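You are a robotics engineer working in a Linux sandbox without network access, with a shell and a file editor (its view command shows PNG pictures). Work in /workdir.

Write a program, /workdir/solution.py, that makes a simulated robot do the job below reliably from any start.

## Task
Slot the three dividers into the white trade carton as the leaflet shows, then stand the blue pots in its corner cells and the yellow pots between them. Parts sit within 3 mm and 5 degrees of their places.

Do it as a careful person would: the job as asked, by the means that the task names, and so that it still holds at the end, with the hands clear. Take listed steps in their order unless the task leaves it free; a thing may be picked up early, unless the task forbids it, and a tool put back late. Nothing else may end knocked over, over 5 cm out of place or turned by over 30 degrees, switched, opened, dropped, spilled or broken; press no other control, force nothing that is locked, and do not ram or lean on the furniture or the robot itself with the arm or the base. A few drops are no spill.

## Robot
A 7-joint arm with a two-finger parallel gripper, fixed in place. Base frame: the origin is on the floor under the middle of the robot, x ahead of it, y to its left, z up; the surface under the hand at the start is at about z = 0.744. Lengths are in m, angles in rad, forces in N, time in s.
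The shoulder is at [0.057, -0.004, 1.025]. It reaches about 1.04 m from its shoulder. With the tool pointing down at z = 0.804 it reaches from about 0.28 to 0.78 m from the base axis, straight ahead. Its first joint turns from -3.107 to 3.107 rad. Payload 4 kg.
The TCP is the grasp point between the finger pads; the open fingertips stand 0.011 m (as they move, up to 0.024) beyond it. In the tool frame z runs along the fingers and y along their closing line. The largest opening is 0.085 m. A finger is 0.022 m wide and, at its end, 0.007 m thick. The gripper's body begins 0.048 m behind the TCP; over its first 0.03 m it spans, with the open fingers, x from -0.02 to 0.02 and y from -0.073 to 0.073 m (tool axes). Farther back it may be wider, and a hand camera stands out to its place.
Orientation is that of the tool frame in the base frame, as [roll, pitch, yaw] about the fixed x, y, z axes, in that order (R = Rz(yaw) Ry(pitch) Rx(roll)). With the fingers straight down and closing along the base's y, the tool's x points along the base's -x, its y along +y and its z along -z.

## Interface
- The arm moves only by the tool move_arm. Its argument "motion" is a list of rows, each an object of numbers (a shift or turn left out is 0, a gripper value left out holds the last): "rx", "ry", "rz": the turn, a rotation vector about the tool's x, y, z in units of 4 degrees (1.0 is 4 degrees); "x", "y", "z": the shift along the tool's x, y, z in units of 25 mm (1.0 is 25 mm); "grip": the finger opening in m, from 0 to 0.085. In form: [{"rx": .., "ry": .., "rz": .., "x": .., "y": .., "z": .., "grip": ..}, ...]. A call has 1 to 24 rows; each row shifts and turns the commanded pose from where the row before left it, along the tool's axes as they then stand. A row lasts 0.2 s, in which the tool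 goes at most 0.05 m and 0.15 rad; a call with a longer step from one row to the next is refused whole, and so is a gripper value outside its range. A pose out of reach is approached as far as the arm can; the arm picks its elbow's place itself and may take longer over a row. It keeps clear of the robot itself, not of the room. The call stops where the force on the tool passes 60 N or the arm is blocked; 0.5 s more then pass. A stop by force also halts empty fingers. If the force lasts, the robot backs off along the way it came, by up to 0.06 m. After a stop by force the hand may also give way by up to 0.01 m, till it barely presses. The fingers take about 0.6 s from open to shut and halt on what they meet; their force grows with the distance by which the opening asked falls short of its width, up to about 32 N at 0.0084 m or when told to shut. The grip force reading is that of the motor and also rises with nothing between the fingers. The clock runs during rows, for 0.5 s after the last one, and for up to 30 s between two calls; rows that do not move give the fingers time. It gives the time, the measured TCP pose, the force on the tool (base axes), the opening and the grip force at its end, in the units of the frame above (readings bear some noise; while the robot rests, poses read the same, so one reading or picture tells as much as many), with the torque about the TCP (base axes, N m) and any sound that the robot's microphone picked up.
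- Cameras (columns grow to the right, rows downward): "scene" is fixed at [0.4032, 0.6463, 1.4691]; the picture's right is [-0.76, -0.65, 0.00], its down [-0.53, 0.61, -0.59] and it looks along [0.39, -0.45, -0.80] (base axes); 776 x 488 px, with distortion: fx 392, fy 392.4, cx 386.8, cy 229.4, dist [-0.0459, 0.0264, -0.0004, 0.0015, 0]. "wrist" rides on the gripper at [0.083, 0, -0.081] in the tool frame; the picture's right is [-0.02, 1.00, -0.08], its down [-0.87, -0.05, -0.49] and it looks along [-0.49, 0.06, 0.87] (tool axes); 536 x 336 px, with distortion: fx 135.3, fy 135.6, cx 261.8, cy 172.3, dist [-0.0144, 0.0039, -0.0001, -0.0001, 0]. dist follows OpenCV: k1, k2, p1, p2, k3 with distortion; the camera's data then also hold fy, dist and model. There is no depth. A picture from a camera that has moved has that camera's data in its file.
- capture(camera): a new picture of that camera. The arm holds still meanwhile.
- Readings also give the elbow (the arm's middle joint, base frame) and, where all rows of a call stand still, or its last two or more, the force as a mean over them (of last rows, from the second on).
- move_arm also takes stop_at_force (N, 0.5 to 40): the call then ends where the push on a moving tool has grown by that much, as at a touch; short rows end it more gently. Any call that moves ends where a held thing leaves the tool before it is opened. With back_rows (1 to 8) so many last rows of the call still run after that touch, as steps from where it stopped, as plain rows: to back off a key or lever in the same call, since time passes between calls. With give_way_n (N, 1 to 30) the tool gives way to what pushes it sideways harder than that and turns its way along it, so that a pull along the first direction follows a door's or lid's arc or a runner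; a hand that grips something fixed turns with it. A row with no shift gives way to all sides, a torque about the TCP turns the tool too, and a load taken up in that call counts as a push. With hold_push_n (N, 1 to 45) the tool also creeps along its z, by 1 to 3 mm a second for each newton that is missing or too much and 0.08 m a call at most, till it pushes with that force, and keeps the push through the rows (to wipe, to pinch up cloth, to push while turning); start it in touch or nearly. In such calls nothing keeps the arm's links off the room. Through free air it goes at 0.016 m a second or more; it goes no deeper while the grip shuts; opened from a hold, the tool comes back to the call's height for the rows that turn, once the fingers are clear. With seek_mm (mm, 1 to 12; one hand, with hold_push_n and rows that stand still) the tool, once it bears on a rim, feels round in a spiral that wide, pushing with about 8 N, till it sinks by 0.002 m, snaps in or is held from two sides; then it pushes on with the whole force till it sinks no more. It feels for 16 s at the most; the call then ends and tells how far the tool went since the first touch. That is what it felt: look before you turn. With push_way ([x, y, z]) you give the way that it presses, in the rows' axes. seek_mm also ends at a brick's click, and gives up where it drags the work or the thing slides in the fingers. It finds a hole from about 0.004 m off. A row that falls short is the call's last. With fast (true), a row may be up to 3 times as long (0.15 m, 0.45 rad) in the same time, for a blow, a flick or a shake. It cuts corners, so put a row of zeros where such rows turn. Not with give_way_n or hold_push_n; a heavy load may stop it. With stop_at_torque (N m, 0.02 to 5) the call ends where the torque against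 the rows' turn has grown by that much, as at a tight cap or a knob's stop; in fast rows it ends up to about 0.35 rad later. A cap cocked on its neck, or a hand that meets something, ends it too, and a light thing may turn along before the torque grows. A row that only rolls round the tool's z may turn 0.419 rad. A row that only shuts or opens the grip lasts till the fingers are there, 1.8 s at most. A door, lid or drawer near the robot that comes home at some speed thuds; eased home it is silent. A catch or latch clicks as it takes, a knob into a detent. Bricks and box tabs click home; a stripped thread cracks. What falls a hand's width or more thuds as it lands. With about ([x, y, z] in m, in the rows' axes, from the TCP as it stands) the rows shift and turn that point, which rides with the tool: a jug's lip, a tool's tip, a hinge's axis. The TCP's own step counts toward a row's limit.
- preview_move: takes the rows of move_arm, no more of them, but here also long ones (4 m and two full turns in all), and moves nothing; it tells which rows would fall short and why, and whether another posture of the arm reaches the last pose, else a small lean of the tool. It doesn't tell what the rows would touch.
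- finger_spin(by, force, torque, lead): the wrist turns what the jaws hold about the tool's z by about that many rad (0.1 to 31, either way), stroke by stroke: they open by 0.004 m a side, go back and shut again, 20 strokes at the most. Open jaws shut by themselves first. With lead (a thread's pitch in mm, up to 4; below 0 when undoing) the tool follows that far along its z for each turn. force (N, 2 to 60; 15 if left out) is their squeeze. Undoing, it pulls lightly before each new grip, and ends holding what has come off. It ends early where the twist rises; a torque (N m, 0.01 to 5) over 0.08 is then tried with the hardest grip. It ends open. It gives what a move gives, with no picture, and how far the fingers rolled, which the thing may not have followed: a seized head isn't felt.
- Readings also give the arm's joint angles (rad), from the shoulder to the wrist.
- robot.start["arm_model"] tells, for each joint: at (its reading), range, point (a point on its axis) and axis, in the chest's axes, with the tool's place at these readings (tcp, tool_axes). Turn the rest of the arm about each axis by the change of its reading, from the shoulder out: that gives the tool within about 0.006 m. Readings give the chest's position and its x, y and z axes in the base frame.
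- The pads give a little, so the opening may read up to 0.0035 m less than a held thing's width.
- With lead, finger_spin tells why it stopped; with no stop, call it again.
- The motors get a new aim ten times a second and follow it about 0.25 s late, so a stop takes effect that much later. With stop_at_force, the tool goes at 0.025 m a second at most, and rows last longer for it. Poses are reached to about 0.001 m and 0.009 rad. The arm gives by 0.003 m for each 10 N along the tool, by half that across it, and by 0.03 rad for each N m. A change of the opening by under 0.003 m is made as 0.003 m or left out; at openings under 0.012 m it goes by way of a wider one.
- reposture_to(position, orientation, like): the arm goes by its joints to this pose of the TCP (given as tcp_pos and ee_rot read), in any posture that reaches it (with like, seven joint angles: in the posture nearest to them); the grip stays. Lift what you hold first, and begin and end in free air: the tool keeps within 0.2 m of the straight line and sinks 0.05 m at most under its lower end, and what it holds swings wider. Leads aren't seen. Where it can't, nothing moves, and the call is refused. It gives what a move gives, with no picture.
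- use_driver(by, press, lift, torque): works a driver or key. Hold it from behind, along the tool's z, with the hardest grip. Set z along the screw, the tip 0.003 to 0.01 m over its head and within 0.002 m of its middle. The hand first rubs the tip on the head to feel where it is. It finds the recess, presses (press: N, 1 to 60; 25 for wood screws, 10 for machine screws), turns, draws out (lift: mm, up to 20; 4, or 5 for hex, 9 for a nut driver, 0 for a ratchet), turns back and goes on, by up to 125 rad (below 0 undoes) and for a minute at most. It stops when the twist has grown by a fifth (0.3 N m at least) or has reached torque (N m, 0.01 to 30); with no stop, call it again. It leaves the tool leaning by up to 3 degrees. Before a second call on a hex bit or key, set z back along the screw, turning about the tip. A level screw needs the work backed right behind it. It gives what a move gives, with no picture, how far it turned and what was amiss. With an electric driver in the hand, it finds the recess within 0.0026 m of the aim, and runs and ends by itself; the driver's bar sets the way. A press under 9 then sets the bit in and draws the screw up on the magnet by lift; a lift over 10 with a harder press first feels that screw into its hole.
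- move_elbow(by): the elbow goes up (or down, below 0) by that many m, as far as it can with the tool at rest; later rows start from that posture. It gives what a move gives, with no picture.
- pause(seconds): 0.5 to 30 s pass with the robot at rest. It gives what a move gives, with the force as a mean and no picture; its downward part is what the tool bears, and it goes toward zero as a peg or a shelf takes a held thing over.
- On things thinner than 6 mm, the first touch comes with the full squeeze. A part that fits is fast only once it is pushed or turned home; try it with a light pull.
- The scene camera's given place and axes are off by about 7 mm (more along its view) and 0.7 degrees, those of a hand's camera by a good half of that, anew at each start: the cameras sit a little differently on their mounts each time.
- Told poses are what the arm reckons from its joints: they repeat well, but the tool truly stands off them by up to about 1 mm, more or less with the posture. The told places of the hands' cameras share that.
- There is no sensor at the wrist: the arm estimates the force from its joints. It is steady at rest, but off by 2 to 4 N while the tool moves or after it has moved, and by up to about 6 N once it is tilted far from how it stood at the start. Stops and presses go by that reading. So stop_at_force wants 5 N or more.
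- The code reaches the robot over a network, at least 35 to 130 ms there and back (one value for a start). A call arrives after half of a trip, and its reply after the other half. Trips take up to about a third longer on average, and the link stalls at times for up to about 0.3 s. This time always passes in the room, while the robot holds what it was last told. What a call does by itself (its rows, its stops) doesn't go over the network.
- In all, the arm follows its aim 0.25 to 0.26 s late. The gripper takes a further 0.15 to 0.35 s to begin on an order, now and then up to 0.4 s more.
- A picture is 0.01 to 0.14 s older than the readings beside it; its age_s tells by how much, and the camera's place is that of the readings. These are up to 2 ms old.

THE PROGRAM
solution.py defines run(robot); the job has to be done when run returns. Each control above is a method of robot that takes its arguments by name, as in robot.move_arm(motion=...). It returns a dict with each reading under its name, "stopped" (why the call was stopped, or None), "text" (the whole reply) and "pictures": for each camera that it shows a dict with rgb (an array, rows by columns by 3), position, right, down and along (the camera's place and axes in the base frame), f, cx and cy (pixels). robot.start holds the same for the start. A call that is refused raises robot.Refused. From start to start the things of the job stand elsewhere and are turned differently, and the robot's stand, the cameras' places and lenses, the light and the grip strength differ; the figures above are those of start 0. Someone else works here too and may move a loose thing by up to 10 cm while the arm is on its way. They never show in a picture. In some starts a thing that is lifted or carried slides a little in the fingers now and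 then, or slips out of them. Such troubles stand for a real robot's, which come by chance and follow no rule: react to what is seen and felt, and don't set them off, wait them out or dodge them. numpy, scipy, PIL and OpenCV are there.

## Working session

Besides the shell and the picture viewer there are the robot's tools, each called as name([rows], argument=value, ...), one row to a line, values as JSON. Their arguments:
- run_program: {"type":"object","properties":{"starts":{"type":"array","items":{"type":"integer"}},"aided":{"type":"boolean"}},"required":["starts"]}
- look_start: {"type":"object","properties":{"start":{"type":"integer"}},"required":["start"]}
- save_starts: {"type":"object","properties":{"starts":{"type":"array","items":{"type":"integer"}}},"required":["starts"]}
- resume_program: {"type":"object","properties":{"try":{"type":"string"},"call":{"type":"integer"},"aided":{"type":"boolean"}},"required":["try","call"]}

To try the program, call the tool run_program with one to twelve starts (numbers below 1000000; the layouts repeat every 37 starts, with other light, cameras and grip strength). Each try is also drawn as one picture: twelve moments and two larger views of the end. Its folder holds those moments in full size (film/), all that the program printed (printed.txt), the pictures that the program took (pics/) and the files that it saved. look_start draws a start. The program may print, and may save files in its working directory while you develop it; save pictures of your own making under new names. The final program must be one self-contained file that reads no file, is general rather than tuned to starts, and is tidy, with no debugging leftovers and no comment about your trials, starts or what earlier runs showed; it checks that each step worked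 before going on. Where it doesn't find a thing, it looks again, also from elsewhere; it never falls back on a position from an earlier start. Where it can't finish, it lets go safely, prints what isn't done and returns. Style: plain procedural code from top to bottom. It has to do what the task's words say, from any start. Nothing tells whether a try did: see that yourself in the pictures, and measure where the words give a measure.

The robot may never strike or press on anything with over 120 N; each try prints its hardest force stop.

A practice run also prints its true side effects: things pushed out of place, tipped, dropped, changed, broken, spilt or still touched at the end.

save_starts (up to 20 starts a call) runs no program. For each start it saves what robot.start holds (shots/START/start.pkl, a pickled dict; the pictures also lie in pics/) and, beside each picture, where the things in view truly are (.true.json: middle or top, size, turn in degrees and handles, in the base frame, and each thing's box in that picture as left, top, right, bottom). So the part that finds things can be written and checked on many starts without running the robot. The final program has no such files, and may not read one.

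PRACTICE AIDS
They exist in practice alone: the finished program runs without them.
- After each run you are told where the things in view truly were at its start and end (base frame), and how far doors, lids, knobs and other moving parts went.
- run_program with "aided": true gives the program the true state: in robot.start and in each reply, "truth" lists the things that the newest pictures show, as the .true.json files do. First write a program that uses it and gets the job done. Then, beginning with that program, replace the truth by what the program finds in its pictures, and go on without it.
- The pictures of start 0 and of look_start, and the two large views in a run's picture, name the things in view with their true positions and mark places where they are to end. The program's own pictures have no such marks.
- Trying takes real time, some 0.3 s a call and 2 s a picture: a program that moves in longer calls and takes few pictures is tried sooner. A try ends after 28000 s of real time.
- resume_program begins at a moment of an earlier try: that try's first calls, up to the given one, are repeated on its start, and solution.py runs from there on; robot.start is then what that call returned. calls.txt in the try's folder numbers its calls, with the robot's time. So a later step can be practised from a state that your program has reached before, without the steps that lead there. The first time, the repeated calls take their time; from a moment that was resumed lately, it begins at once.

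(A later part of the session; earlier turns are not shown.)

```bash
cd /workdir; mkdir -p dev; cat > dev/tab.py <<'E'
import json,pickle,numpy as np
for s in range(37):
    d=pickle.load(open(f'shots/{s}/start.pkl','rb'))
    T=json.load(open(f'shots/{s}/pics/000_scene.true.json'))['things']
    W=json.load(open(f'shots/{s}/pics/000_wrist.true.json'))['things']
    p=d['pictures']
    print('==',s,'tcp',d['tcp_pos'],d['ee_rot'],'scene',p['scene']['position'],p['scene']['f'],p['scene']['rgb'].shape,'wrist',p['wrist']['f'],p['wrist']['rgb'].shape, np.round(p['wrist']['position']-d['tcp_pos'],3),p['wrist']['along'], d['joint angles'])
    seen=set()
    for t in T+W:
        k=(t['name'],tuple(t['centre']))
        if k in seen: continue
        seen.add(k)
        if t['name'] in('white trade carton','long divider','grey pot tray','trade pack leaflet','divider block'):
            print('   ',t['name'],t['centre'],t['size'],t['yaw'],t['foot_top_z'])
    print('    ',sorted(set((n) for n,c in seen if n not in ('white trade carton','long divider','grey pot tray','trade pack leaflet','divider block'))), len([1 for n,c in seen if n.endswith(' pot')]), [t['size'] for t in T if t['name'].endswith(' pot')][:1])
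E
python3 dev/tab.py
```

```text
== 0 tcp [0.5277, -0.0109, 1.028] [3.142, 0.0, 3.14] scene [0.4032 0.6463 1.4691] 392.0 (488, 776, 3) wrist 135.3 (336, 536, 3) [-0.083 -0.001  0.081] [ 0.4889  0.0605 -0.8702] [-0.668, 0.67, -1.204, 1.389, 0.62, 1.492, 2.639]
    white trade carton [0.594, 0.126, 0.771] [0.155, 0.104, 0.055] -94.0 [0.744, 0.799]
    long divider [0.577, 0.325, 0.776] [0.147, 0.003, 0.05] 65.0 [0.751, 0.801]
    grey pot tray [0.554, -0.095, 0.751] [0.238, 0.159, 0.015] -104.0 [0.744, 0.759]
    trade pack leaflet [0.806, 0.025, 0.876] [0.42, 0.193, 0.265] -86.0 [0.744, 1.009]
    divider block [0.543, 0.341, 0.753] [0.172, 0.105, 0.019] -115.0 [0.744, 0.763]
     ['blue tab pot', 'green knob', 'short divider', 'yellow sleeve pot'] 6 [[0.042, 0.042, 0.074]]
== 1 tcp [0.4545, -0.2978, 1.0823] [-3.141, 0.002, 3.142] scene [0.4051 0.4966 1.4712] 344.7 (488, 776, 3) wrist 180.8 (336, 536, 3) [-0.077 -0.004  0.082] [ 0.4693 -0.0533 -0.8814] [-0.374, 0.457, 0.478, 1.185, -0.206, 1.545, -2.328]
    white trade carton [0.581, 0.021, 0.772] [0.162, 0.109, 0.058] -164.0 [0.743, 0.801]
    long divider [0.703, 0.202, 0.777] [0.154, 0.003, 0.052] 67.0 [0.751, 0.803]
    grey pot tray [0.467, -0.184, 0.75] [0.224, 0.146, 0.014] -105.0 [0.743, 0.758]
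     ['blue tab pot', 'green knob', 'grid bar', 'short divider', 'yellow sleeve pot'] 6 [[0.044, 0.044, 0.078]]
== 2 tcp [0.4512, 0.0887, 1.0983] [3.142, 0.0, -3.14] scene [ 0.3986 -0.6445  1.476 ] 449.4 (488, 776, 3) wrist 163.7 (336, 536, 3) [-0.084 -0.004  0.08 ] [ 0.4528  0.0068 -0.8916] [-0.559, 0.424, -1.196, 1.426, 0.394, 1.553, 2.531]
    white trade carton [0.66, 0.041, 0.778] [0.158, 0.106, 0.056] -98.0 [0.75, 0.806]
    long divider [0.671, 0.224, 0.783] [0.15, 0.003, 0.051] 51.0 [0.757, 0.808]
    divider block [0.641, 0.248, 0.759] [0.175, 0.107, 0.019] -129.0 [0.75, 0.769]
     ['blue tab pot', 'short divider', 'yellow sleeve pot'] 6 [[0.043, 0.043, 0.076]]
== 3 tcp [0.4637, 0.2832, 1.0381] [3.142, 0.002, 3.142] scene [ 0.4007 -0.6433  1.4605] 420.0 (488, 776, 3) wrist 142.2 (336, 536, 3) [-0.073 -0.005  0.077] [ 0.4942 -0.0496 -0.8679] [0.485, 0.463, -0.202, 1.292, 0.091, 1.395, 2.457]
    white trade carton [0.673, 0.125, 0.761] [0.152, 0.103, 0.055] 17.0 [0.734, 0.788]
    long divider [0.723, 0.309, 0.766] [0.145, 0.003, 0.049] 90.0 [0.741, 0.79]
    divider block [0.685, 0.309, 0.743] [0.169, 0.104, 0.019] -90.0 [0.734, 0.753]
     ['blue tab pot', 'new cover', 'new heater bar', 'short divider', 'spares board', 'yellow sleeve pot'] 6 [[0.041, 0.041, 0.073]]
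== 4 tcp [0.5348, -0.0961, 1.0163] [-3.141, 0.0, -3.142] scene [0.2206 0.6444 1.4581] 380.7 (488, 776, 3) wrist 128.8 (336, 536, 3) [-0.075 -0.001  0.08 ] [ 0.3921 -0.0027 -0.9199] [0.244, 0.499, 0.728, 1.401, -0.332, 1.365, -2.651]
    white trade carton [0.672, 0.115, 0.76] [0.158, 0.107, 0.057] -111.0 [0.731, 0.788]
    long divider [0.669, 0.33, 0.765] [0.151, 0.003, 0.051] 96.0 [0.739, 0.79]
    grey pot tray [0.611, -0.123, 0.738] [0.248, 0.156, 0.014] -110.0 [0.731, 0.746]
    trade pack leaflet [0.892, -0.06, 0.864] [0.42, 0.193, 0.265] -100.0 [0.731, 0.997]
     ['blue tab pot', 'green knob', 'grid bar', 'short divider', 'yellow sleeve pot'] 6 [[0.043, 0.043, 0.076]]
== 5 tcp [0.4975, 0.1379, 1.0244] [3.141, 0.0, 3.141] scene [ 0.4046 -0.4973  1.4645] 399.1 (488, 776, 3) wrist 144.9 (336, 536, 3) [-0.083 -0.002  0.078] [ 0.5048 -0.029  -0.8628] [-0.239, 0.52, -0.885, 1.435, 0.403, 1.377, 2.484]
    white trade carton [0.629, 0.136, 0.767] [0.16, 0.107, 0.057] -101.0 [0.738, 0.795]
    long divider [0.532, 0.27, 0.771] [0.152, 0.003, 0.051] 97.0 [0.746, 0.797]
    divider block [0.492, 0.266, 0.748] [0.177, 0.108, 0.02] -83.0 [0.738, 0.758]
    grey pot tray [0.542, -0.127, 0.745] [0.234, 0.153, 0.014] -78.0 [0.738, 0.752]
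    trade pack leaflet [0.836, -0.024, 0.871] [0.42, 0.193, 0.265] -84.0 [0.738, 1.003]
     ['blue tab pot', 'short divider', 'yellow sleeve pot'] 6 [[0.043, 0.043, 0.077]]
== 6 tcp [0.3051, 0.3209, 1.0345] [-3.142, 0.0, 3.141] scene [0.3983 0.6466 1.4576] 404.5 (488, 776, 3) wrist 142.5 (336, 536, 3) [-0.084 -0.001  0.081] [ 0.4051 -0.0406 -0.9134] [0.833, 0.25, -0.106, 1.609, 0.028, 1.285, 2.199]
    white trade carton [0.636, 0.353, 0.761] [0.151, 0.101, 0.054] -55.0 [0.734, 0.788]
    long divider [0.504, 0.553, 0.766] [0.143, 0.003, 0.048] 116.0 [0.742, 0.79]
    divider block [0.47, 0.537, 0.744] [0.167, 0.102, 0.019] -64.0 [0.734, 0.753]
     ['blue tab pot', 'short divider', 'yellow sleeve pot'] 6 [[0.041, 0.041, 0.072]]
== 7 tcp [0.4345, 0.1453, 1.0617] [3.141, 0.002, 3.141] scene [ 0.2255 -0.4979  1.4663] 368.2 (488, 776, 3) wrist 215.2 (336, 536, 3) [-0.078 -0.006  0.079] [ 0.5079  0.0371 -0.8606] [-0.276, 0.34, -0.894, 1.531, 0.267, 1.398, 2.506]
    white trade carton [0.641, 0.005, 0.768] [0.151, 0.101, 0.054] 7.0 [0.741, 0.795]
    long divider [0.67, 0.218, 0.773] [0.143, 0.003, 0.048] 68.0 [0.749, 0.797]
    divider block [0.635, 0.232, 0.75] [0.167, 0.102, 0.019] -112.0 [0.741, 0.76]
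     ['blue tab pot', 'short divider', 'yellow sleeve pot'] 6 [[0.041, 0.041, 0.072]]
== 8 tcp [0.3263, 0.3238, 1.0608] [3.14, 0.0, -3.142] scene [0.4005 0.4968 1.2976] 370.5 (488, 776, 3) wrist 141.0 (336, 536, 3) [-0.083  0.002  0.079] [ 0.3785 -0.0592 -0.9237] [0.852, 0.267, -0.037, 1.496, 0.009, 1.377, 2.253]
    white trade carton [0.513, 0.284, 0.761] [0.157, 0.106, 0.056] -94.0 [0.733, 0.789]
    long divider [0.472, 0.496, 0.766] [0.15, 0.003, 0.05] 104.0 [0.74, 0.791]
    divider block [0.434, 0.487, 0.742] [0.175, 0.107, 0.019] -76.0 [0.733, 0.752]
     ['blue tab pot', 'new heater bar', 'short divider', 'yellow sleeve pot'] 6 [[0.043, 0.043, 0.076]]
== 9 tcp [0.456, -0.2106, 1.0283] [-3.142, 0.002, -3.14] scene [ 0.3981 -0.6454  1.3137] 323.9 (488, 776, 3) wrist 171.7 (336, 536, 3) [-0.08  -0.006  0.083] [ 0.4739 -0.0699 -0.8778] [-0.037, 0.389, 0.668, 1.503, -0.244, 1.333, -2.414]
    white trade carton [0.608, -0.102, 0.776] [0.15, 0.101, 0.054] -88.0 [0.75, 0.803]
    long divider [0.691, 0.173, 0.781] [0.142, 0.003, 0.048] 97.0 [0.757, 0.805]
    grey pot tray [0.535, -0.32, 0.757] [0.23, 0.16, 0.014] -105.0 [0.75, 0.764]
    trade pack leaflet [0.845, -0.266, 0.882] [0.42, 0.193, 0.265] -102.0 [0.75, 1.015]
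     ['blue tab pot', 'green knob', 'short divider', 'yellow sleeve pot'] 6 [[0.041, 0.041, 0.072]]
== 10 tcp [0.2707, 0.4373, 0.9898] [-3.141, 0.0, -3.14] scene [0.4017 0.6464 1.297 ] 396.1 (488, 776, 3) wrist 167.5 (336, 536, 3) [-0.08   0.004  0.077] [ 0.4894 -0.0351 -0.8714] [1.117, 0.463, -0.002, 1.438, 0.0, 1.241, 2.023]
    white trade carton [0.625, 0.379, 0.76] [0.15, 0.101, 0.054] 154.0 [0.733, 0.787]
    long divider [0.564, 0.588, 0.765] [0.143, 0.003, 0.048] 98.0 [0.741, 0.789]
    divider block [0.528, 0.583, 0.743] [0.167, 0.102, 0.019] -82.0 [0.733, 0.752]
     ['blue tab pot', 'short divider', 'yellow sleeve pot'] 6 [[0.041, 0.041, 0.072]]
== 11 tcp [0.3053, 0.2871, 1.0291] [-3.141, 0.0, -3.142] scene [0.3974 0.6465 1.4593] 382.5 (488, 776, 3) wrist 147.9 (336, 536, 3) [-0.075 -0.006  0.078] [ 0.4558 -0.0467 -0.8888] [0.771, 0.194, -0.108, 1.7, 0.021, 1.25, 2.258]
    white trade carton [0.55, 0.199, 0.762] [0.16, 0.108, 0.057] -94.0 [0.733, 0.791]
    long divider [0.498, 0.447, 0.767] [0.153, 0.003, 0.052] 107.0 [0.741, 0.793]
    divider block [0.46, 0.435, 0.743] [0.178, 0.109, 0.02] -73.0 [0.733, 0.753]
     ['blue tab pot', 'new heater bar', 'short divider', 'yellow sleeve pot'] 6 [[0.044, 0.044, 0.077]]
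== 12 tcp [0.4322, -0.3288, 1.0686] [-3.142, -0.002, -3.142] scene [0.4015 0.6433 1.3053] 374.3 (488, 776, 3) wrist 199.2 (336, 536, 3) [-0.076  0.004  0.083] [ 0.4775  0.0626 -0.8764] [-0.557, 0.454, 0.286, 1.208, -0.124, 1.497, -2.316]
    white trade carton [0.63, 0.055, 0.766] [0.159, 0.107, 0.057] -138.0 [0.737, 0.794]
    long divider [0.654, 0.288, 0.77] [0.151, 0.003, 0.051] 80.0 [0.745, 0.796]
     ['bar rest', 'blue tab pot', 'green knob', 'grid bar', 'short divider', 'yellow sleeve pot'] 6 [[0.043, 0.043, 0.077]]
== 13 tcp [0.4311, 0.1087, 1.0916] [3.142, 0.0, 3.142] scene [0.4026 0.4957 1.299 ] 318.3 (488, 776, 3) wrist 145.6 (336, 536, 3) [-0.082 -0.004  0.081] [ 0.426   0.0667 -0.9022] [-0.604, 0.499, -1.419, 1.487, 0.492, 1.573, 2.347]
    white trade carton [0.647, 0.296, 0.761] [0.156, 0.105, 0.056] -69.0 [0.733, 0.789]
    long divider [0.623, 0.508, 0.766] [0.149, 0.003, 0.05] 89.0 [0.741, 0.791]
    grey pot tray [0.602, 0.049, 0.74] [0.247, 0.155, 0.014] -82.0 [0.733, 0.747]
     ['blue tab pot', 'short divider', 'yellow sleeve pot'] 6 [[0.042, 0.042, 0.075]]
== 14 tcp [0.4106, -0.2074, 1.0824] [-3.141, 0.002, -3.141] scene [0.4043 0.6452 1.3153] 378.4 (488, 776, 3) wrist 152.2 (336, 536, 3) [-0.084  0.004  0.083] [ 0.4485 -0.039  -0.8929] [-0.009, 0.255, 0.702, 1.496, -0.164, 1.449, -2.428]
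    white trade carton [0.537, -0.024, 0.776] [0.155, 0.105, 0.056] -101.0 [0.749, 0.804]
    long divider [0.675, 0.202, 0.781] [0.148, 0.003, 0.05] 77.0 [0.756, 0.806]
    grey pot tray [0.488, -0.238, 0.755] [0.232, 0.162, 0.013] -101.0 [0.749, 0.762]
    trade pack leaflet [0.762, -0.17, 0.881] [0.42, 0.193, 0.265] -101.0 [0.749, 1.014]
     ['blue tab pot', 'green knob', 'short divider', 'yellow sleeve pot'] 6 [[0.042, 0.042, 0.075]]
== 15 tcp [0.3887, 0.2459, 1.0786] [-3.142, 0.002, -3.141] scene [0.4002 0.6464 1.4587] 388.0 (488, 776, 3) wrist 141.1 (336, 536, 3) [-0.082 -0.005  0.081] [ 0.447  -0.0071 -0.8945] [0.38, 0.258, -0.346, 1.47, 0.087, 1.428, 2.414]
    white trade carton [0.629, 0.272, 0.762] [0.158, 0.107, 0.057] -164.0 [0.733, 0.79]
    long divider [0.559, 0.45, 0.767] [0.151, 0.003, 0.051] 91.0 [0.741, 0.792]
    divider block [0.52, 0.449, 0.743] [0.176, 0.108, 0.02] -89.0 [0.733, 0.753]
     ['blue tab pot', 'short divider', 'yellow sleeve pot'] 6 [[0.043, 0.043, 0.076]]
== 16 tcp [0.5368, 0.0021, 1.0183] [3.141, 0.0, 3.142] scene [0.227  0.6488 1.4729] 300.6 (488, 776, 3) wrist 170.1 (336, 536, 3) [-0.08   0.002  0.08 ] [ 0.4686 -0.0075 -0.8835] [-0.585, 0.635, -1.063, 1.382, 0.552, 1.436, 2.677]
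    white trade carton [0.542, 0.077, 0.773] [0.151, 0.102, 0.054] -91.0 [0.746, 0.8]
    long divider [0.561, 0.266, 0.778] [0.144, 0.003, 0.049] 65.0 [0.754, 0.802]
    grey pot tray [0.541, -0.16, 0.753] [0.217, 0.158, 0.014] -120.0 [0.746, 0.76]
    trade pack leaflet [0.799, -0.078, 0.879] [0.42, 0.193, 0.265] -100.0 [0.746, 1.011]
    divider block [0.528, 0.282, 0.755] [0.168, 0.103, 0.019] -115.0 [0.746, 0.765]
     ['blue tab pot', 'short divider', 'yellow sleeve pot'] 6 [[0.041, 0.041, 0.073]]
== 17 tcp [0.4593, -0.0268, 1.0513] [3.141, 0.002, -3.141] scene [ 0.4032 -0.6461  1.4693] 399.8 (488, 776, 3) wrist 144.2 (336, 536, 3) [-0.077 -0.001  0.082] [ 0.4184 -0.028  -0.9079] [2.152, -0.787, 1.396, 1.609, 0.777, 1.665, 2.409]
    white trade carton [0.621, 0.086, 0.771] [0.161, 0.108, 0.058] 53.0 [0.742, 0.8]
    long divider [0.702, 0.287, 0.776] [0.153, 0.003, 0.052] 75.0 [0.75, 0.802]
    grey pot tray [0.546, -0.136, 0.75] [0.241, 0.146, 0.014] -109.0 [0.742, 0.757]
     ['blue tab pot', 'green knob', 'short divider', 'yellow sleeve pot'] 6 [[0.044, 0.044, 0.077]]
== 18 tcp [0.4626, 0.1582, 1.0534] [-3.141, 0.0, -3.141] scene [0.3993 0.4949 1.3143] 350.5 (488, 776, 3) wrist 146.4 (336, 536, 3) [-0.074  0.004  0.078] [ 0.4742 -0.026  -0.8801] [-0.199, 0.422, -0.866, 1.454, 0.323, 1.412, 2.468]
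    white trade carton [0.634, 0.184, 0.777] [0.152, 0.102, 0.054] 177.0 [0.75, 0.804]
    long divider [0.561, 0.351, 0.782] [0.144, 0.003, 0.049] 88.0 [0.757, 0.806]
    divider block [0.524, 0.352, 0.759] [0.169, 0.103, 0.019] -92.0 [0.75, 0.768]
    grey pot tray [0.675, -0.048, 0.757] [0.222, 0.162, 0.014] -78.0 [0.75, 0.764]
     ['blue tab pot', 'short divider', 'yellow sleeve pot'] 6 [[0.041, 0.041, 0.073]]
== 19 tcp [0.4672, -0.2787, 1.0294] [-3.14, 0.002, -3.141] scene [0.4051 0.6468 1.4662] 349.8 (488, 776, 3) wrist 142.0 (336, 536, 3) [-0.079  0.001  0.083] [ 0.4537 -0.0232 -0.8909] [-0.297, 0.475, 0.501, 1.333, -0.227, 1.386, -2.349]
    white trade carton [0.614, 0.212, 0.768] [0.157, 0.106, 0.056] -24.0 [0.74, 0.796]
    long divider [0.676, 0.439, 0.773] [0.149, 0.003, 0.05] 119.0 [0.747, 0.798]
     ['black comb', 'blue tab pot', 'comb board', 'green knob', 'grid bar', 'short divider', 'yellow clamp strip', 'yellow sleeve pot'] 6 [[0.043, 0.043, 0.076]]
== 20 tcp [0.5279, -0.1058, 1.0331] [-3.14, 0.002, -3.142] scene [0.3998 0.4944 1.2974] 359.8 (488, 776, 3) wrist 183.6 (336, 536, 3) [-0.078  0.001  0.08 ] [ 0.5026 -0.0645 -0.8622] [0.241, 0.482, 0.757, 1.381, -0.328, 1.407, -2.63]
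    white trade carton [0.557, 0.234, 0.759] [0.156, 0.105, 0.056] -96.0 [0.731, 0.787]
    long divider [0.393, 0.375, 0.764] [0.148, 0.003, 0.05] 116.0 [0.739, 0.789]
    grey pot tray [0.48, -0.025, 0.738] [0.234, 0.157, 0.014] -82.0 [0.731, 0.746]
     ['bar rest', 'blue tab pot', 'green knob', 'grid bar', 'short divider', 'yellow sleeve pot'] 6 [[0.042, 0.042, 0.075]]
== 21 tcp [0.334, 0.2668, 1.0928] [3.142, 0.0, 3.141] scene [0.0515 0.6438 1.3155] 310.2 (488, 776, 3) wrist 121.1 (336, 536, 3) [-0.077  0.003  0.078] [ 0.4612 -0.0185 -0.8871] [0.707, 0.171, -0.075, 1.52, 0.012, 1.45, 2.36]
    white trade carton [0.565, 0.203, 0.777] [0.154, 0.104, 0.055] 169.0 [0.749, 0.804]
    long divider [0.578, 0.447, 0.782] [0.147, 0.003, 0.05] 128.0 [0.757, 0.806]
    divider block [0.547, 0.424, 0.759] [0.172, 0.105, 0.019] -52.0 [0.749, 0.768]
     ['blue tab pot', 'short divider', 'yellow sleeve pot'] 6 [[0.042, 0.042, 0.074]]
== 22 tcp [0.4499, -0.0305, 1.067] [-3.14, 0.002, 3.14] scene [0.0556 0.6456 1.4652] 425.8 (488, 776, 3) wrist 185.6 (336, 536, 3) [-0.081 -0.006  0.082] [ 0.4335  0.0026 -0.9012] [2.105, -0.719, 1.408, 1.599, 0.716, 1.656, 2.466]
    white trade carton [0.587, 0.054, 0.765] [0.155, 0.104, 0.055] -97.0 [0.738, 0.793]
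    long divider [0.568, 0.248, 0.77] [0.147, 0.003, 0.05] 104.0 [0.745, 0.795]
    grey pot tray [0.51, -0.192, 0.745] [0.238, 0.164, 0.014] -117.0 [0.738, 0.751]
    divider block [0.531, 0.239, 0.747] [0.172, 0.105, 0.019] -76.0 [0.738, 0.757]
    trade pack leaflet [0.815, -0.13, 0.87] [0.42, 0.193, 0.265] -90.0 [0.738, 1.003]
     ['blue tab pot', 'short divider', 'yellow sleeve pot'] 6 [[0.042, 0.042, 0.074]]
== 23 tcp [0.4169, -0.1647, 1.0844] [3.141, 0.0, 3.142] scene [0.2238 0.4968 1.4614] 390.0 (488, 776, 3) wrist 179.6 (336, 536, 3) [-0.086  0.002  0.085] [ 0.4744 -0.0142 -0.8801] [0.073, 0.211, 0.646, 1.531, -0.127, 1.442, -2.562]
    white trade carton [0.615, 0.229, 0.764] [0.15, 0.101, 0.054] -79.0 [0.737, 0.791]
    long divider [0.515, 0.472, 0.768] [0.143, 0.003, 0.048] 86.0 [0.744, 0.793]
     ['black comb', 'blue tab pot', 'comb board', 'green knob', 'grid bar', 'short divider', 'yellow clamp strip', 'yellow sleeve pot'] 6 [[0.041, 0.041, 0.072]]
== 24 tcp [0.4713, -0.2752, 1.0379] [-3.142, 0.0, 3.141] scene [0.4014 0.4946 1.3051] 337.4 (488, 776, 3) wrist 189.3 (336, 536, 3) [-0.075 -0.003  0.08 ] [ 0.4322  0.0181 -0.9016] [-0.274, 0.48, 0.532, 1.304, -0.239, 1.421, -2.351]
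    white trade carton [0.639, 0.181, 0.767] [0.152, 0.102, 0.054] 110.0 [0.74, 0.794]
    long divider [0.632, 0.4, 0.772] [0.144, 0.003, 0.049] 69.0 [0.747, 0.796]
     ['black comb', 'blue tab pot', 'comb board', 'green knob', 'grid bar', 'short divider', 'yellow clamp strip', 'yellow sleeve pot'] 6 [[0.041, 0.041, 0.073]]
== 25 tcp [0.4416, -0.1287, 1.0865] [-3.142, 0.0, 3.141] scene [0.4053 0.4957 1.3079] 341.6 (488, 776, 3) wrist 159.1 (336, 536, 3) [-0.074 -0.     0.077] [ 0.4698 -0.0034 -0.8828] [-0.002, 0.22, 0.422, 1.492, -0.091, 1.449, -2.716]
    white trade carton [0.599, -0.035, 0.769] [0.154, 0.103, 0.055] -88.0 [0.741, 0.796]
    long divider [0.62, 0.167, 0.773] [0.146, 0.003, 0.049] 47.0 [0.749, 0.798]
    grey pot tray [0.589, -0.24, 0.748] [0.215, 0.162, 0.014] -92.0 [0.741, 0.755]
    trade pack leaflet [0.799, -0.159, 0.874] [0.42, 0.193, 0.265] -92.0 [0.741, 1.006]
     ['blue tab pot', 'green knob', 'short divider', 'yellow sleeve pot'] 6 [[0.042, 0.042, 0.074]]
== 26 tcp [0.4942, -0.2265, 1.0416] [-3.14, 0.002, 3.142] scene [0.4034 0.4959 1.3035] 340.0 (488, 776, 3) wrist 146.7 (336, 536, 3) [-0.083 -0.003  0.079] [ 0.3871  0.0337 -0.9215] [-0.079, 0.485, 0.674, 1.323, -0.298, 1.433, -2.407]
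    white trade carton [0.647, 0.29, 0.766] [0.156, 0.105, 0.056] -176.0 [0.738, 0.794]
    long divider [0.542, 0.458, 0.77] [0.149, 0.003, 0.05] 98.0 [0.745, 0.795]
     ['black comb', 'blue tab pot', 'comb board', 'green knob', 'grid bar', 'short divider', 'yellow clamp strip', 'yellow sleeve pot'] 6 [[0.042, 0.042, 0.075]]
== 27 tcp [0.38, 0.3139, 0.9986] [3.14, 0.0, -3.142] scene [0.4042 0.6471 1.4746] 415.9 (488, 776, 3) wrist 212.5 (336, 536, 3) [-0.078 -0.006  0.084] [ 0.4606  0.0066 -0.8876] [0.675, 0.379, -0.14, 1.548, 0.054, 1.218, 2.318]
    white trade carton [0.639, 0.038, 0.777] [0.155, 0.104, 0.055] -66.0 [0.749, 0.805]
    long divider [0.657, 0.303, 0.782] [0.147, 0.003, 0.05] 138.0 [0.757, 0.807]
    divider block [0.631, 0.275, 0.759] [0.172, 0.105, 0.019] -42.0 [0.749, 0.769]
     ['blue tab pot', 'new cover', 'new heater bar', 'short divider', 'spares board', 'yellow sleeve pot'] 6 [[0.042, 0.042, 0.075]]
== 28 tcp [0.4903, -0.0175, 1.0762] [-3.141, 0.0, 3.142] scene [ 0.4061 -0.6482  1.4735] 290.6 (488, 776, 3) wrist 220.1 (336, 536, 3) [-0.083  0.005  0.079] [ 0.4647 -0.0582 -0.8836] [-0.749, 0.522, -1.187, 1.395, 0.482, 1.539, 2.738]
    white trade carton [0.592, 0.012, 0.775] [0.15, 0.101, 0.054] -164.0 [0.748, 0.802]
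    long divider [0.68, 0.193, 0.78] [0.142, 0.003, 0.048] 72.0 [0.756, 0.804]
    grey pot tray [0.503, -0.204, 0.755] [0.24, 0.159, 0.014] -107.0 [0.748, 0.762]
    divider block [0.644, 0.204, 0.758] [0.166, 0.102, 0.018] -108.0 [0.748, 0.767]
    trade pack leaflet [0.822, -0.166, 0.881] [0.42, 0.193, 0.265] -104.0 [0.748, 1.014]
     ['blue tab pot', 'short divider', 'yellow sleeve pot'] 6 [[0.041, 0.041, 0.072]]
== 29 tcp [0.4821, -0.2501, 1.0063] [3.142, 0.0, -3.14] scene [0.3994 0.4953 1.306 ] 277.0 (488, 776, 3) wrist 119.3 (336, 536, 3) [-0.084  0.003  0.084] [ 0.4675 -0.03   -0.8835] [-0.152, 0.504, 0.628, 1.4, -0.295, 1.333, -2.349]
    white trade carton [0.517, 0.197, 0.768] [0.162, 0.109, 0.058] -169.0 [0.739, 0.797]
    long divider [0.569, 0.391, 0.773] [0.154, 0.003, 0.052] 108.0 [0.747, 0.799]
     ['blue tab pot', 'comb board', 'green knob', 'grid bar', 'short divider', 'yellow clamp strip', 'yellow sleeve pot'] 6 [[0.044, 0.044, 0.078]]
== 30 tcp [0.4597, -0.0046, 1.0705] [3.135, -0.005, -3.14] scene [0.4028 0.6441 1.4673] 325.9 (488, 776, 3) wrist 177.0 (336, 536, 3) [-0.082  0.004  0.079] [ 0.4293 -0.0356 -0.9025] [2.222, -0.803, 1.346, 1.555, 0.784, 1.742, 2.344]
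    white trade carton [0.664, 0.161, 0.769] [0.152, 0.102, 0.054] -99.0 [0.741, 0.796]
    long divider [0.61, 0.369, 0.773] [0.145, 0.003, 0.049] 130.0 [0.749, 0.798]
    grey pot tray [0.617, -0.06, 0.748] [0.229, 0.155, 0.013] -86.0 [0.741, 0.755]
     ['blue tab pot', 'green knob', 'short divider', 'yellow sleeve pot'] 6 [[0.041, 0.041, 0.073]]
== 31 tcp [0.4326, 0.1678, 1.0258] [3.142, 0.0, -3.141] scene [ 0.2185 -0.6454  1.4722] 364.5 (488, 776, 3) wrist 172.4 (336, 536, 3) [-0.084 -0.005  0.083] [ 0.3849 -0.0391 -0.9221] [-0.082, 0.339, -0.689, 1.6, 0.222, 1.283, 2.501]
    white trade carton [0.685, 0.221, 0.774] [0.161, 0.108, 0.058] -25.0 [0.745, 0.803]
    long divider [0.652, 0.448, 0.779] [0.153, 0.003, 0.052] 89.0 [0.753, 0.805]
    grey pot tray [0.645, -0.031, 0.753] [0.246, 0.162, 0.014] -104.0 [0.745, 0.76]
    divider block [0.612, 0.449, 0.755] [0.179, 0.109, 0.02] -91.0 [0.745, 0.765]
     ['blue tab pot', 'short divider', 'yellow sleeve pot'] 6 [[0.044, 0.044, 0.078]]
== 32 tcp [0.4869, 0.2538, 1.0094] [3.141, 0.0, 3.141] scene [ 0.3993 -0.6441  1.4585] 319.4 (488, 776, 3) wrist 172.0 (336, 536, 3) [-0.076 -0.004  0.079] [ 0.4246  0.0365 -0.9046] [0.293, 0.51, -0.4, 1.342, 0.195, 1.326, 2.449]
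    white trade carton [0.64, -0.084, 0.761] [0.15, 0.101, 0.054] 148.0 [0.734, 0.787]
    long divider [0.662, 0.124, 0.765] [0.142, 0.003, 0.048] -112.0 [0.741, 0.789]
    divider block [0.628, 0.138, 0.743] [0.166, 0.102, 0.018] -113.0 [0.734, 0.752]
     ['blue tab pot', 'new cover', 'new heater bar', 'short divider', 'spares board', 'teal bag sealer', 'yellow sleeve pot'] 6 [[0.041, 0.041, 0.072]]
== 33 tcp [0.3357, 0.2803, 1.0886] [3.138, 0.0, 3.138] scene [ 0.4037 -0.6446  1.312 ] 344.4 (488, 776, 3) wrist 156.3 (336, 536, 3) [-0.075  0.003  0.078] [ 0.4778 -0.001  -0.8784] [0.705, 0.195, -0.105, 1.503, 0.017, 1.442, 2.33]
    white trade carton [0.736, 0.035, 0.772] [0.157, 0.106, 0.056] -103.0 [0.744, 0.801]
    long divider [0.657, 0.278, 0.777] [0.15, 0.003, 0.051] 65.0 [0.752, 0.803]
    divider block [0.622, 0.294, 0.754] [0.175, 0.107, 0.019] -115.0 [0.744, 0.764]
     ['blue tab pot', 'short divider', 'yellow sleeve pot'] 6 [[0.043, 0.043, 0.076]]
== 34 tcp [0.1682, 0.4282, 1.0405] [-3.141, 0.0, 3.141] scene [0.3964 0.6473 1.31  ] 307.9 (488, 776, 3) wrist 128.7 (336, 536, 3) [-0.077 -0.001  0.082] [ 0.3829 -0.0235 -0.9235] [1.25, 0.332, -0.099, 1.475, 0.033, 1.337, 1.791]
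    white trade carton [0.538, 0.31, 0.773] [0.154, 0.103, 0.055] -94.0 [0.746, 0.801]
    long divider [0.509, 0.518, 0.778] [0.146, 0.003, 0.049] 105.0 [0.753, 0.802]
    divider block [0.472, 0.508, 0.755] [0.171, 0.104, 0.019] -75.0 [0.746, 0.765]
     ['blue tab pot', 'new heater bar', 'short divider', 'yellow sleeve pot'] 6 [[0.042, 0.042, 0.074]]
== 35 tcp [0.425, 0.1258, 1.0287] [3.14, 0.0, -3.141] scene [ 0.4007 -0.6433  1.4706] 402.8 (488, 776, 3) wrist 131.7 (336, 536, 3) [-0.082 -0.007  0.081] [ 0.4483 -0.0169 -0.8937] [-0.443, 0.386, -1.073, 1.655, 0.349, 1.311, 2.45]
    white trade carton [0.669, 0.155, 0.772] [0.154, 0.104, 0.055] -89.0 [0.744, 0.799]
    long divider [0.607, 0.351, 0.776] [0.146, 0.003, 0.049] 99.0 [0.752, 0.801]
    divider block [0.57, 0.345, 0.753] [0.171, 0.105, 0.019] -81.0 [0.744, 0.763]
    grey pot tray [0.713, -0.065, 0.751] [0.242, 0.157, 0.013] -89.0 [0.744, 0.757]
     ['blue tab pot', 'short divider', 'yellow sleeve pot'] 6 [[0.042, 0.042, 0.074]]
== 36 tcp [0.4198, -0.0837, 1.0744] [-3.141, 0.0, 3.14] scene [0.4036 0.6466 1.4564] 346.6 (488, 776, 3) wrist 167.8 (336, 536, 3) [-0.081 -0.002  0.082] [ 0.5002  0.0009 -0.8659] [-2.433, -0.681, -1.349, 1.585, -0.667, 1.698, -2.1]
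    white trade carton [0.585, 0.366, 0.759] [0.153, 0.103, 0.055] -82.0 [0.732, 0.787]
    long divider [0.464, 0.594, 0.764] [0.145, 0.003, 0.049] 113.0 [0.739, 0.788]
     ['black comb', 'blue tab pot', 'comb board', 'green knob', 'grid bar', 'short divider', 'yellow clamp strip', 'yellow sleeve pot'] 6 [[0.042, 0.042, 0.074]]
```

```bash
cd /workdir; cat > dev/mont.py <<'E'
import sys,cv2,numpy as np
out=sys.argv[1]; cols=int(sys.argv[2]); sc=float(sys.argv[3]); fs=sys.argv[4:]
ims=[cv2.imread(f) for f in fs]
ims=[cv2.resize(i,None,fx=sc,fy=sc,interpolation=cv2.INTER_AREA if sc<1 else cv2.INTER_CUBIC) for i in ims]
h=max(i.shape[0] for i in ims); w=max(i.shape[1] for i in ims)
rows=(len(ims)+cols-1)//cols
M=np.zeros((rows*h,cols*w,3),np.uint8)
for k,i in enumerate(ims):
    cv2.putText(i,'/'.join(fs[k].split('/')[-3:]),(4,12),0,0.4,(0,255,255),1)
    M[k//cols*h:k//cols*h+i.shape[0],k%cols*w:k%cols*w+i.shape[1]]=i
cv2.imwrite(out,M)
E
python3 dev/mont.py dev/m1.png 3 0.8 $(for s in 2 3 4 5 6 7 8 9 10; do echo shots/$s/pics/000_scene.png; done)
python3 - <<'E'
import cv2
i=cv2.imread('/workdir/shots/0/pics/000_scene.png')[20:370,340:620]
cv2.imwrite('/workdir/dev/c.png',cv2.resize(i,None,fx=3.5,fy=3.5,interpolation=cv2.INTER_CUBIC))
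E
```

```text
(no output)
```

View /workdir/dev/m1.png

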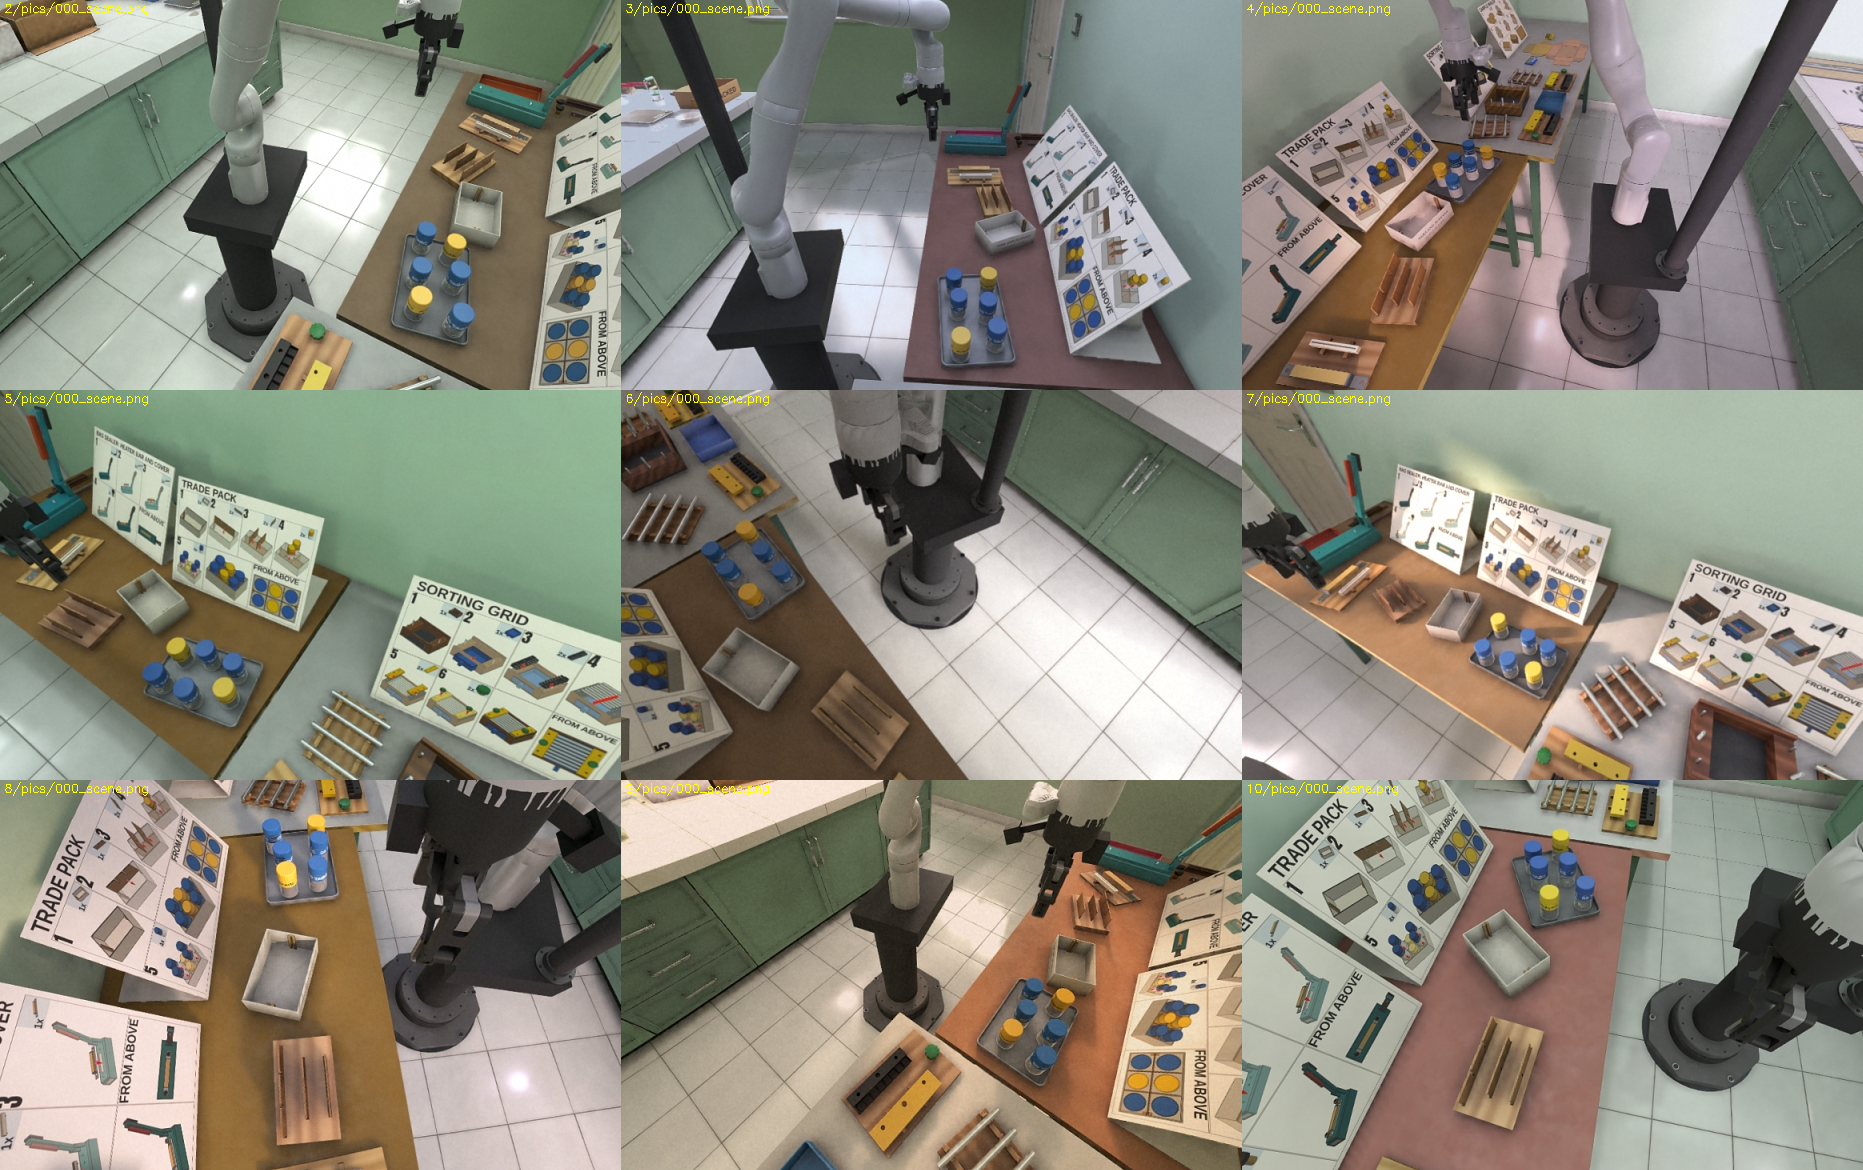

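View /workdir/dev/c.png

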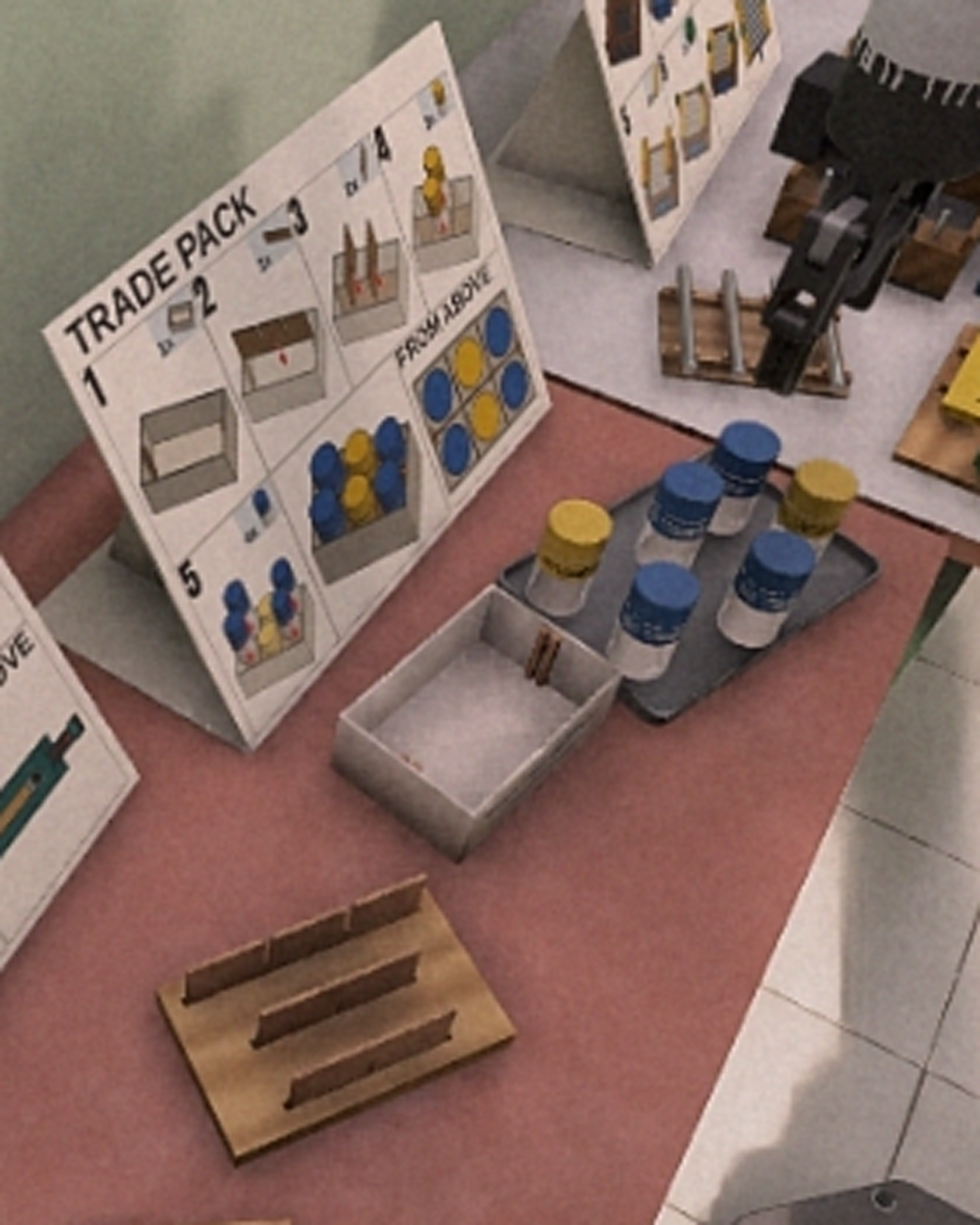

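```bash
cd /workdir; python3 dev/mont.py dev/m1.png 4 0.62 $(for s in 11 12 13 14 15 16 17 18 19 20 21 22 23 24 25 26; do echo shots/$s/pics/000_scene.png; done)
cat > solution.py <<'E'
import numpy as np, pickle
from scipy.spatial.transform import Rotation as Rot

def pose(r):
    return np.array(r['tcp_pos']), Rot.from_euler('xyz', r['ee_rot']).as_matrix()

def down(yaw, tilt=0.0):
    return Rot.from_euler('z', yaw).as_matrix() @ np.diag([-1., 1, -1]) @ Rot.from_euler('y', tilt).as_matrix()

def goto(robot, r, p, R, grip=None, **kw):
    p0, R0 = pose(r)
    rv = Rot.from_matrix(R0.T @ R).as_rotvec()
    n = int(max(1, np.ceil(np.linalg.norm(p - p0) / 0.04), np.ceil(np.linalg.norm(rv) / 0.14)))
    rows = []
    for k in range(n):
        Rk = R0 @ Rot.from_rotvec(rv * k / n).as_matrix()
        d = Rk.T @ (p - p0) / n / 0.025
        w = np.degrees(rv / n) / 4
        row = dict(x=d[0], y=d[1], z=d[2], rx=w[0], ry=w[1], rz=w[2])
        row = {a: float(b) for a, b in row.items()}
        if grip is not None: row['grip'] = grip
        rows.append(row)
    for i in range(0, n, 24):
        r = robot.move_arm(motion=rows[i:i + 24], **kw)
    p1, R1 = pose(r)
    print('goto err', np.round((p1 - p) * 1000, 2), np.round(np.degrees(Rot.from_matrix(R.T @ R1).as_rotvec()), 2), r['stopped'], list(r['pictures']), r['joint angles'], r['t'])
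    return r

def run(robot):
    r = robot.start
    T = {t['name']: t for t in r['truth']}
    c = T['white trade carton']; d = T['divider block']; 
    C = np.array(c['centre']); D = np.array(d['centre'])
    cy = np.radians(c['yaw'] + 90)
    for yaw, h, back in [(cy, 0.12, 0.0), (cy, 0.06, 0), (cy + np.pi / 2, 0.06, 0), (cy + np.pi / 2, 0.06, -0.06), (cy + np.pi / 2, 0.06, 0.06)]:
        R = down(yaw)
        r = goto(robot, r, C + [0, 0, h] + R[:, 0] * back, R)
        x = robot.capture(camera='wrist')
    print(r['text']); print(x['text']); print(x.keys())
    dy = np.radians(d['yaw'] + 90)
    r = goto(robot, r, C + [0, 0, 0.15], down(dy))
    for yaw, h, back in [(dy, 0.15, 0.0), (dy, 0.08, 0), (dy, 0.08, 0.06), (dy + np.pi / 2, 0.08, 0)]:
        R = down(yaw)
        r = goto(robot, r, D + [0, 0, h] + R[:, 0] * back, R)
        x = robot.capture(camera='wrist')
    S = [t for t in robot.start['truth'] if t['name'] == 'short divider'][-1]
    for L in (T['long divider'], S):
        P = np.array(L['centre']); R = down(dy)
        r = goto(robot, r, P + [0, 0, 0.07], R, 0.025)
        x = robot.capture(camera='wrist')
        r = goto(robot, r, P + [0, 0, 0.025], R, stop_at_force=10)
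        x = robot.capture(camera='wrist')
        r = robot.move_arm(motion=[{'grip': 0.0}])
        print(r['text'])
        x = robot.capture(camera='wrist')
        r = goto(robot, r, P + [0, 0, 0.12], R)
        print(r['text'])
        x = robot.capture(camera='wrist')
        print([t for t in x['truth'] if 'divider' in t['name']])
        x = robot.capture(camera='scene')
        r = goto(robot, r, P + [0, 0, 0.05], R)
        r = goto(robot, r, P + [0, 0, 0.025], R, stop_at_force=10)
        r = robot.move_arm(motion=[{'grip': 0.025}])
        r = goto(robot, r, P + [0, 0, 0.07], R, 0.025)
E
```

```text
(no output)
```

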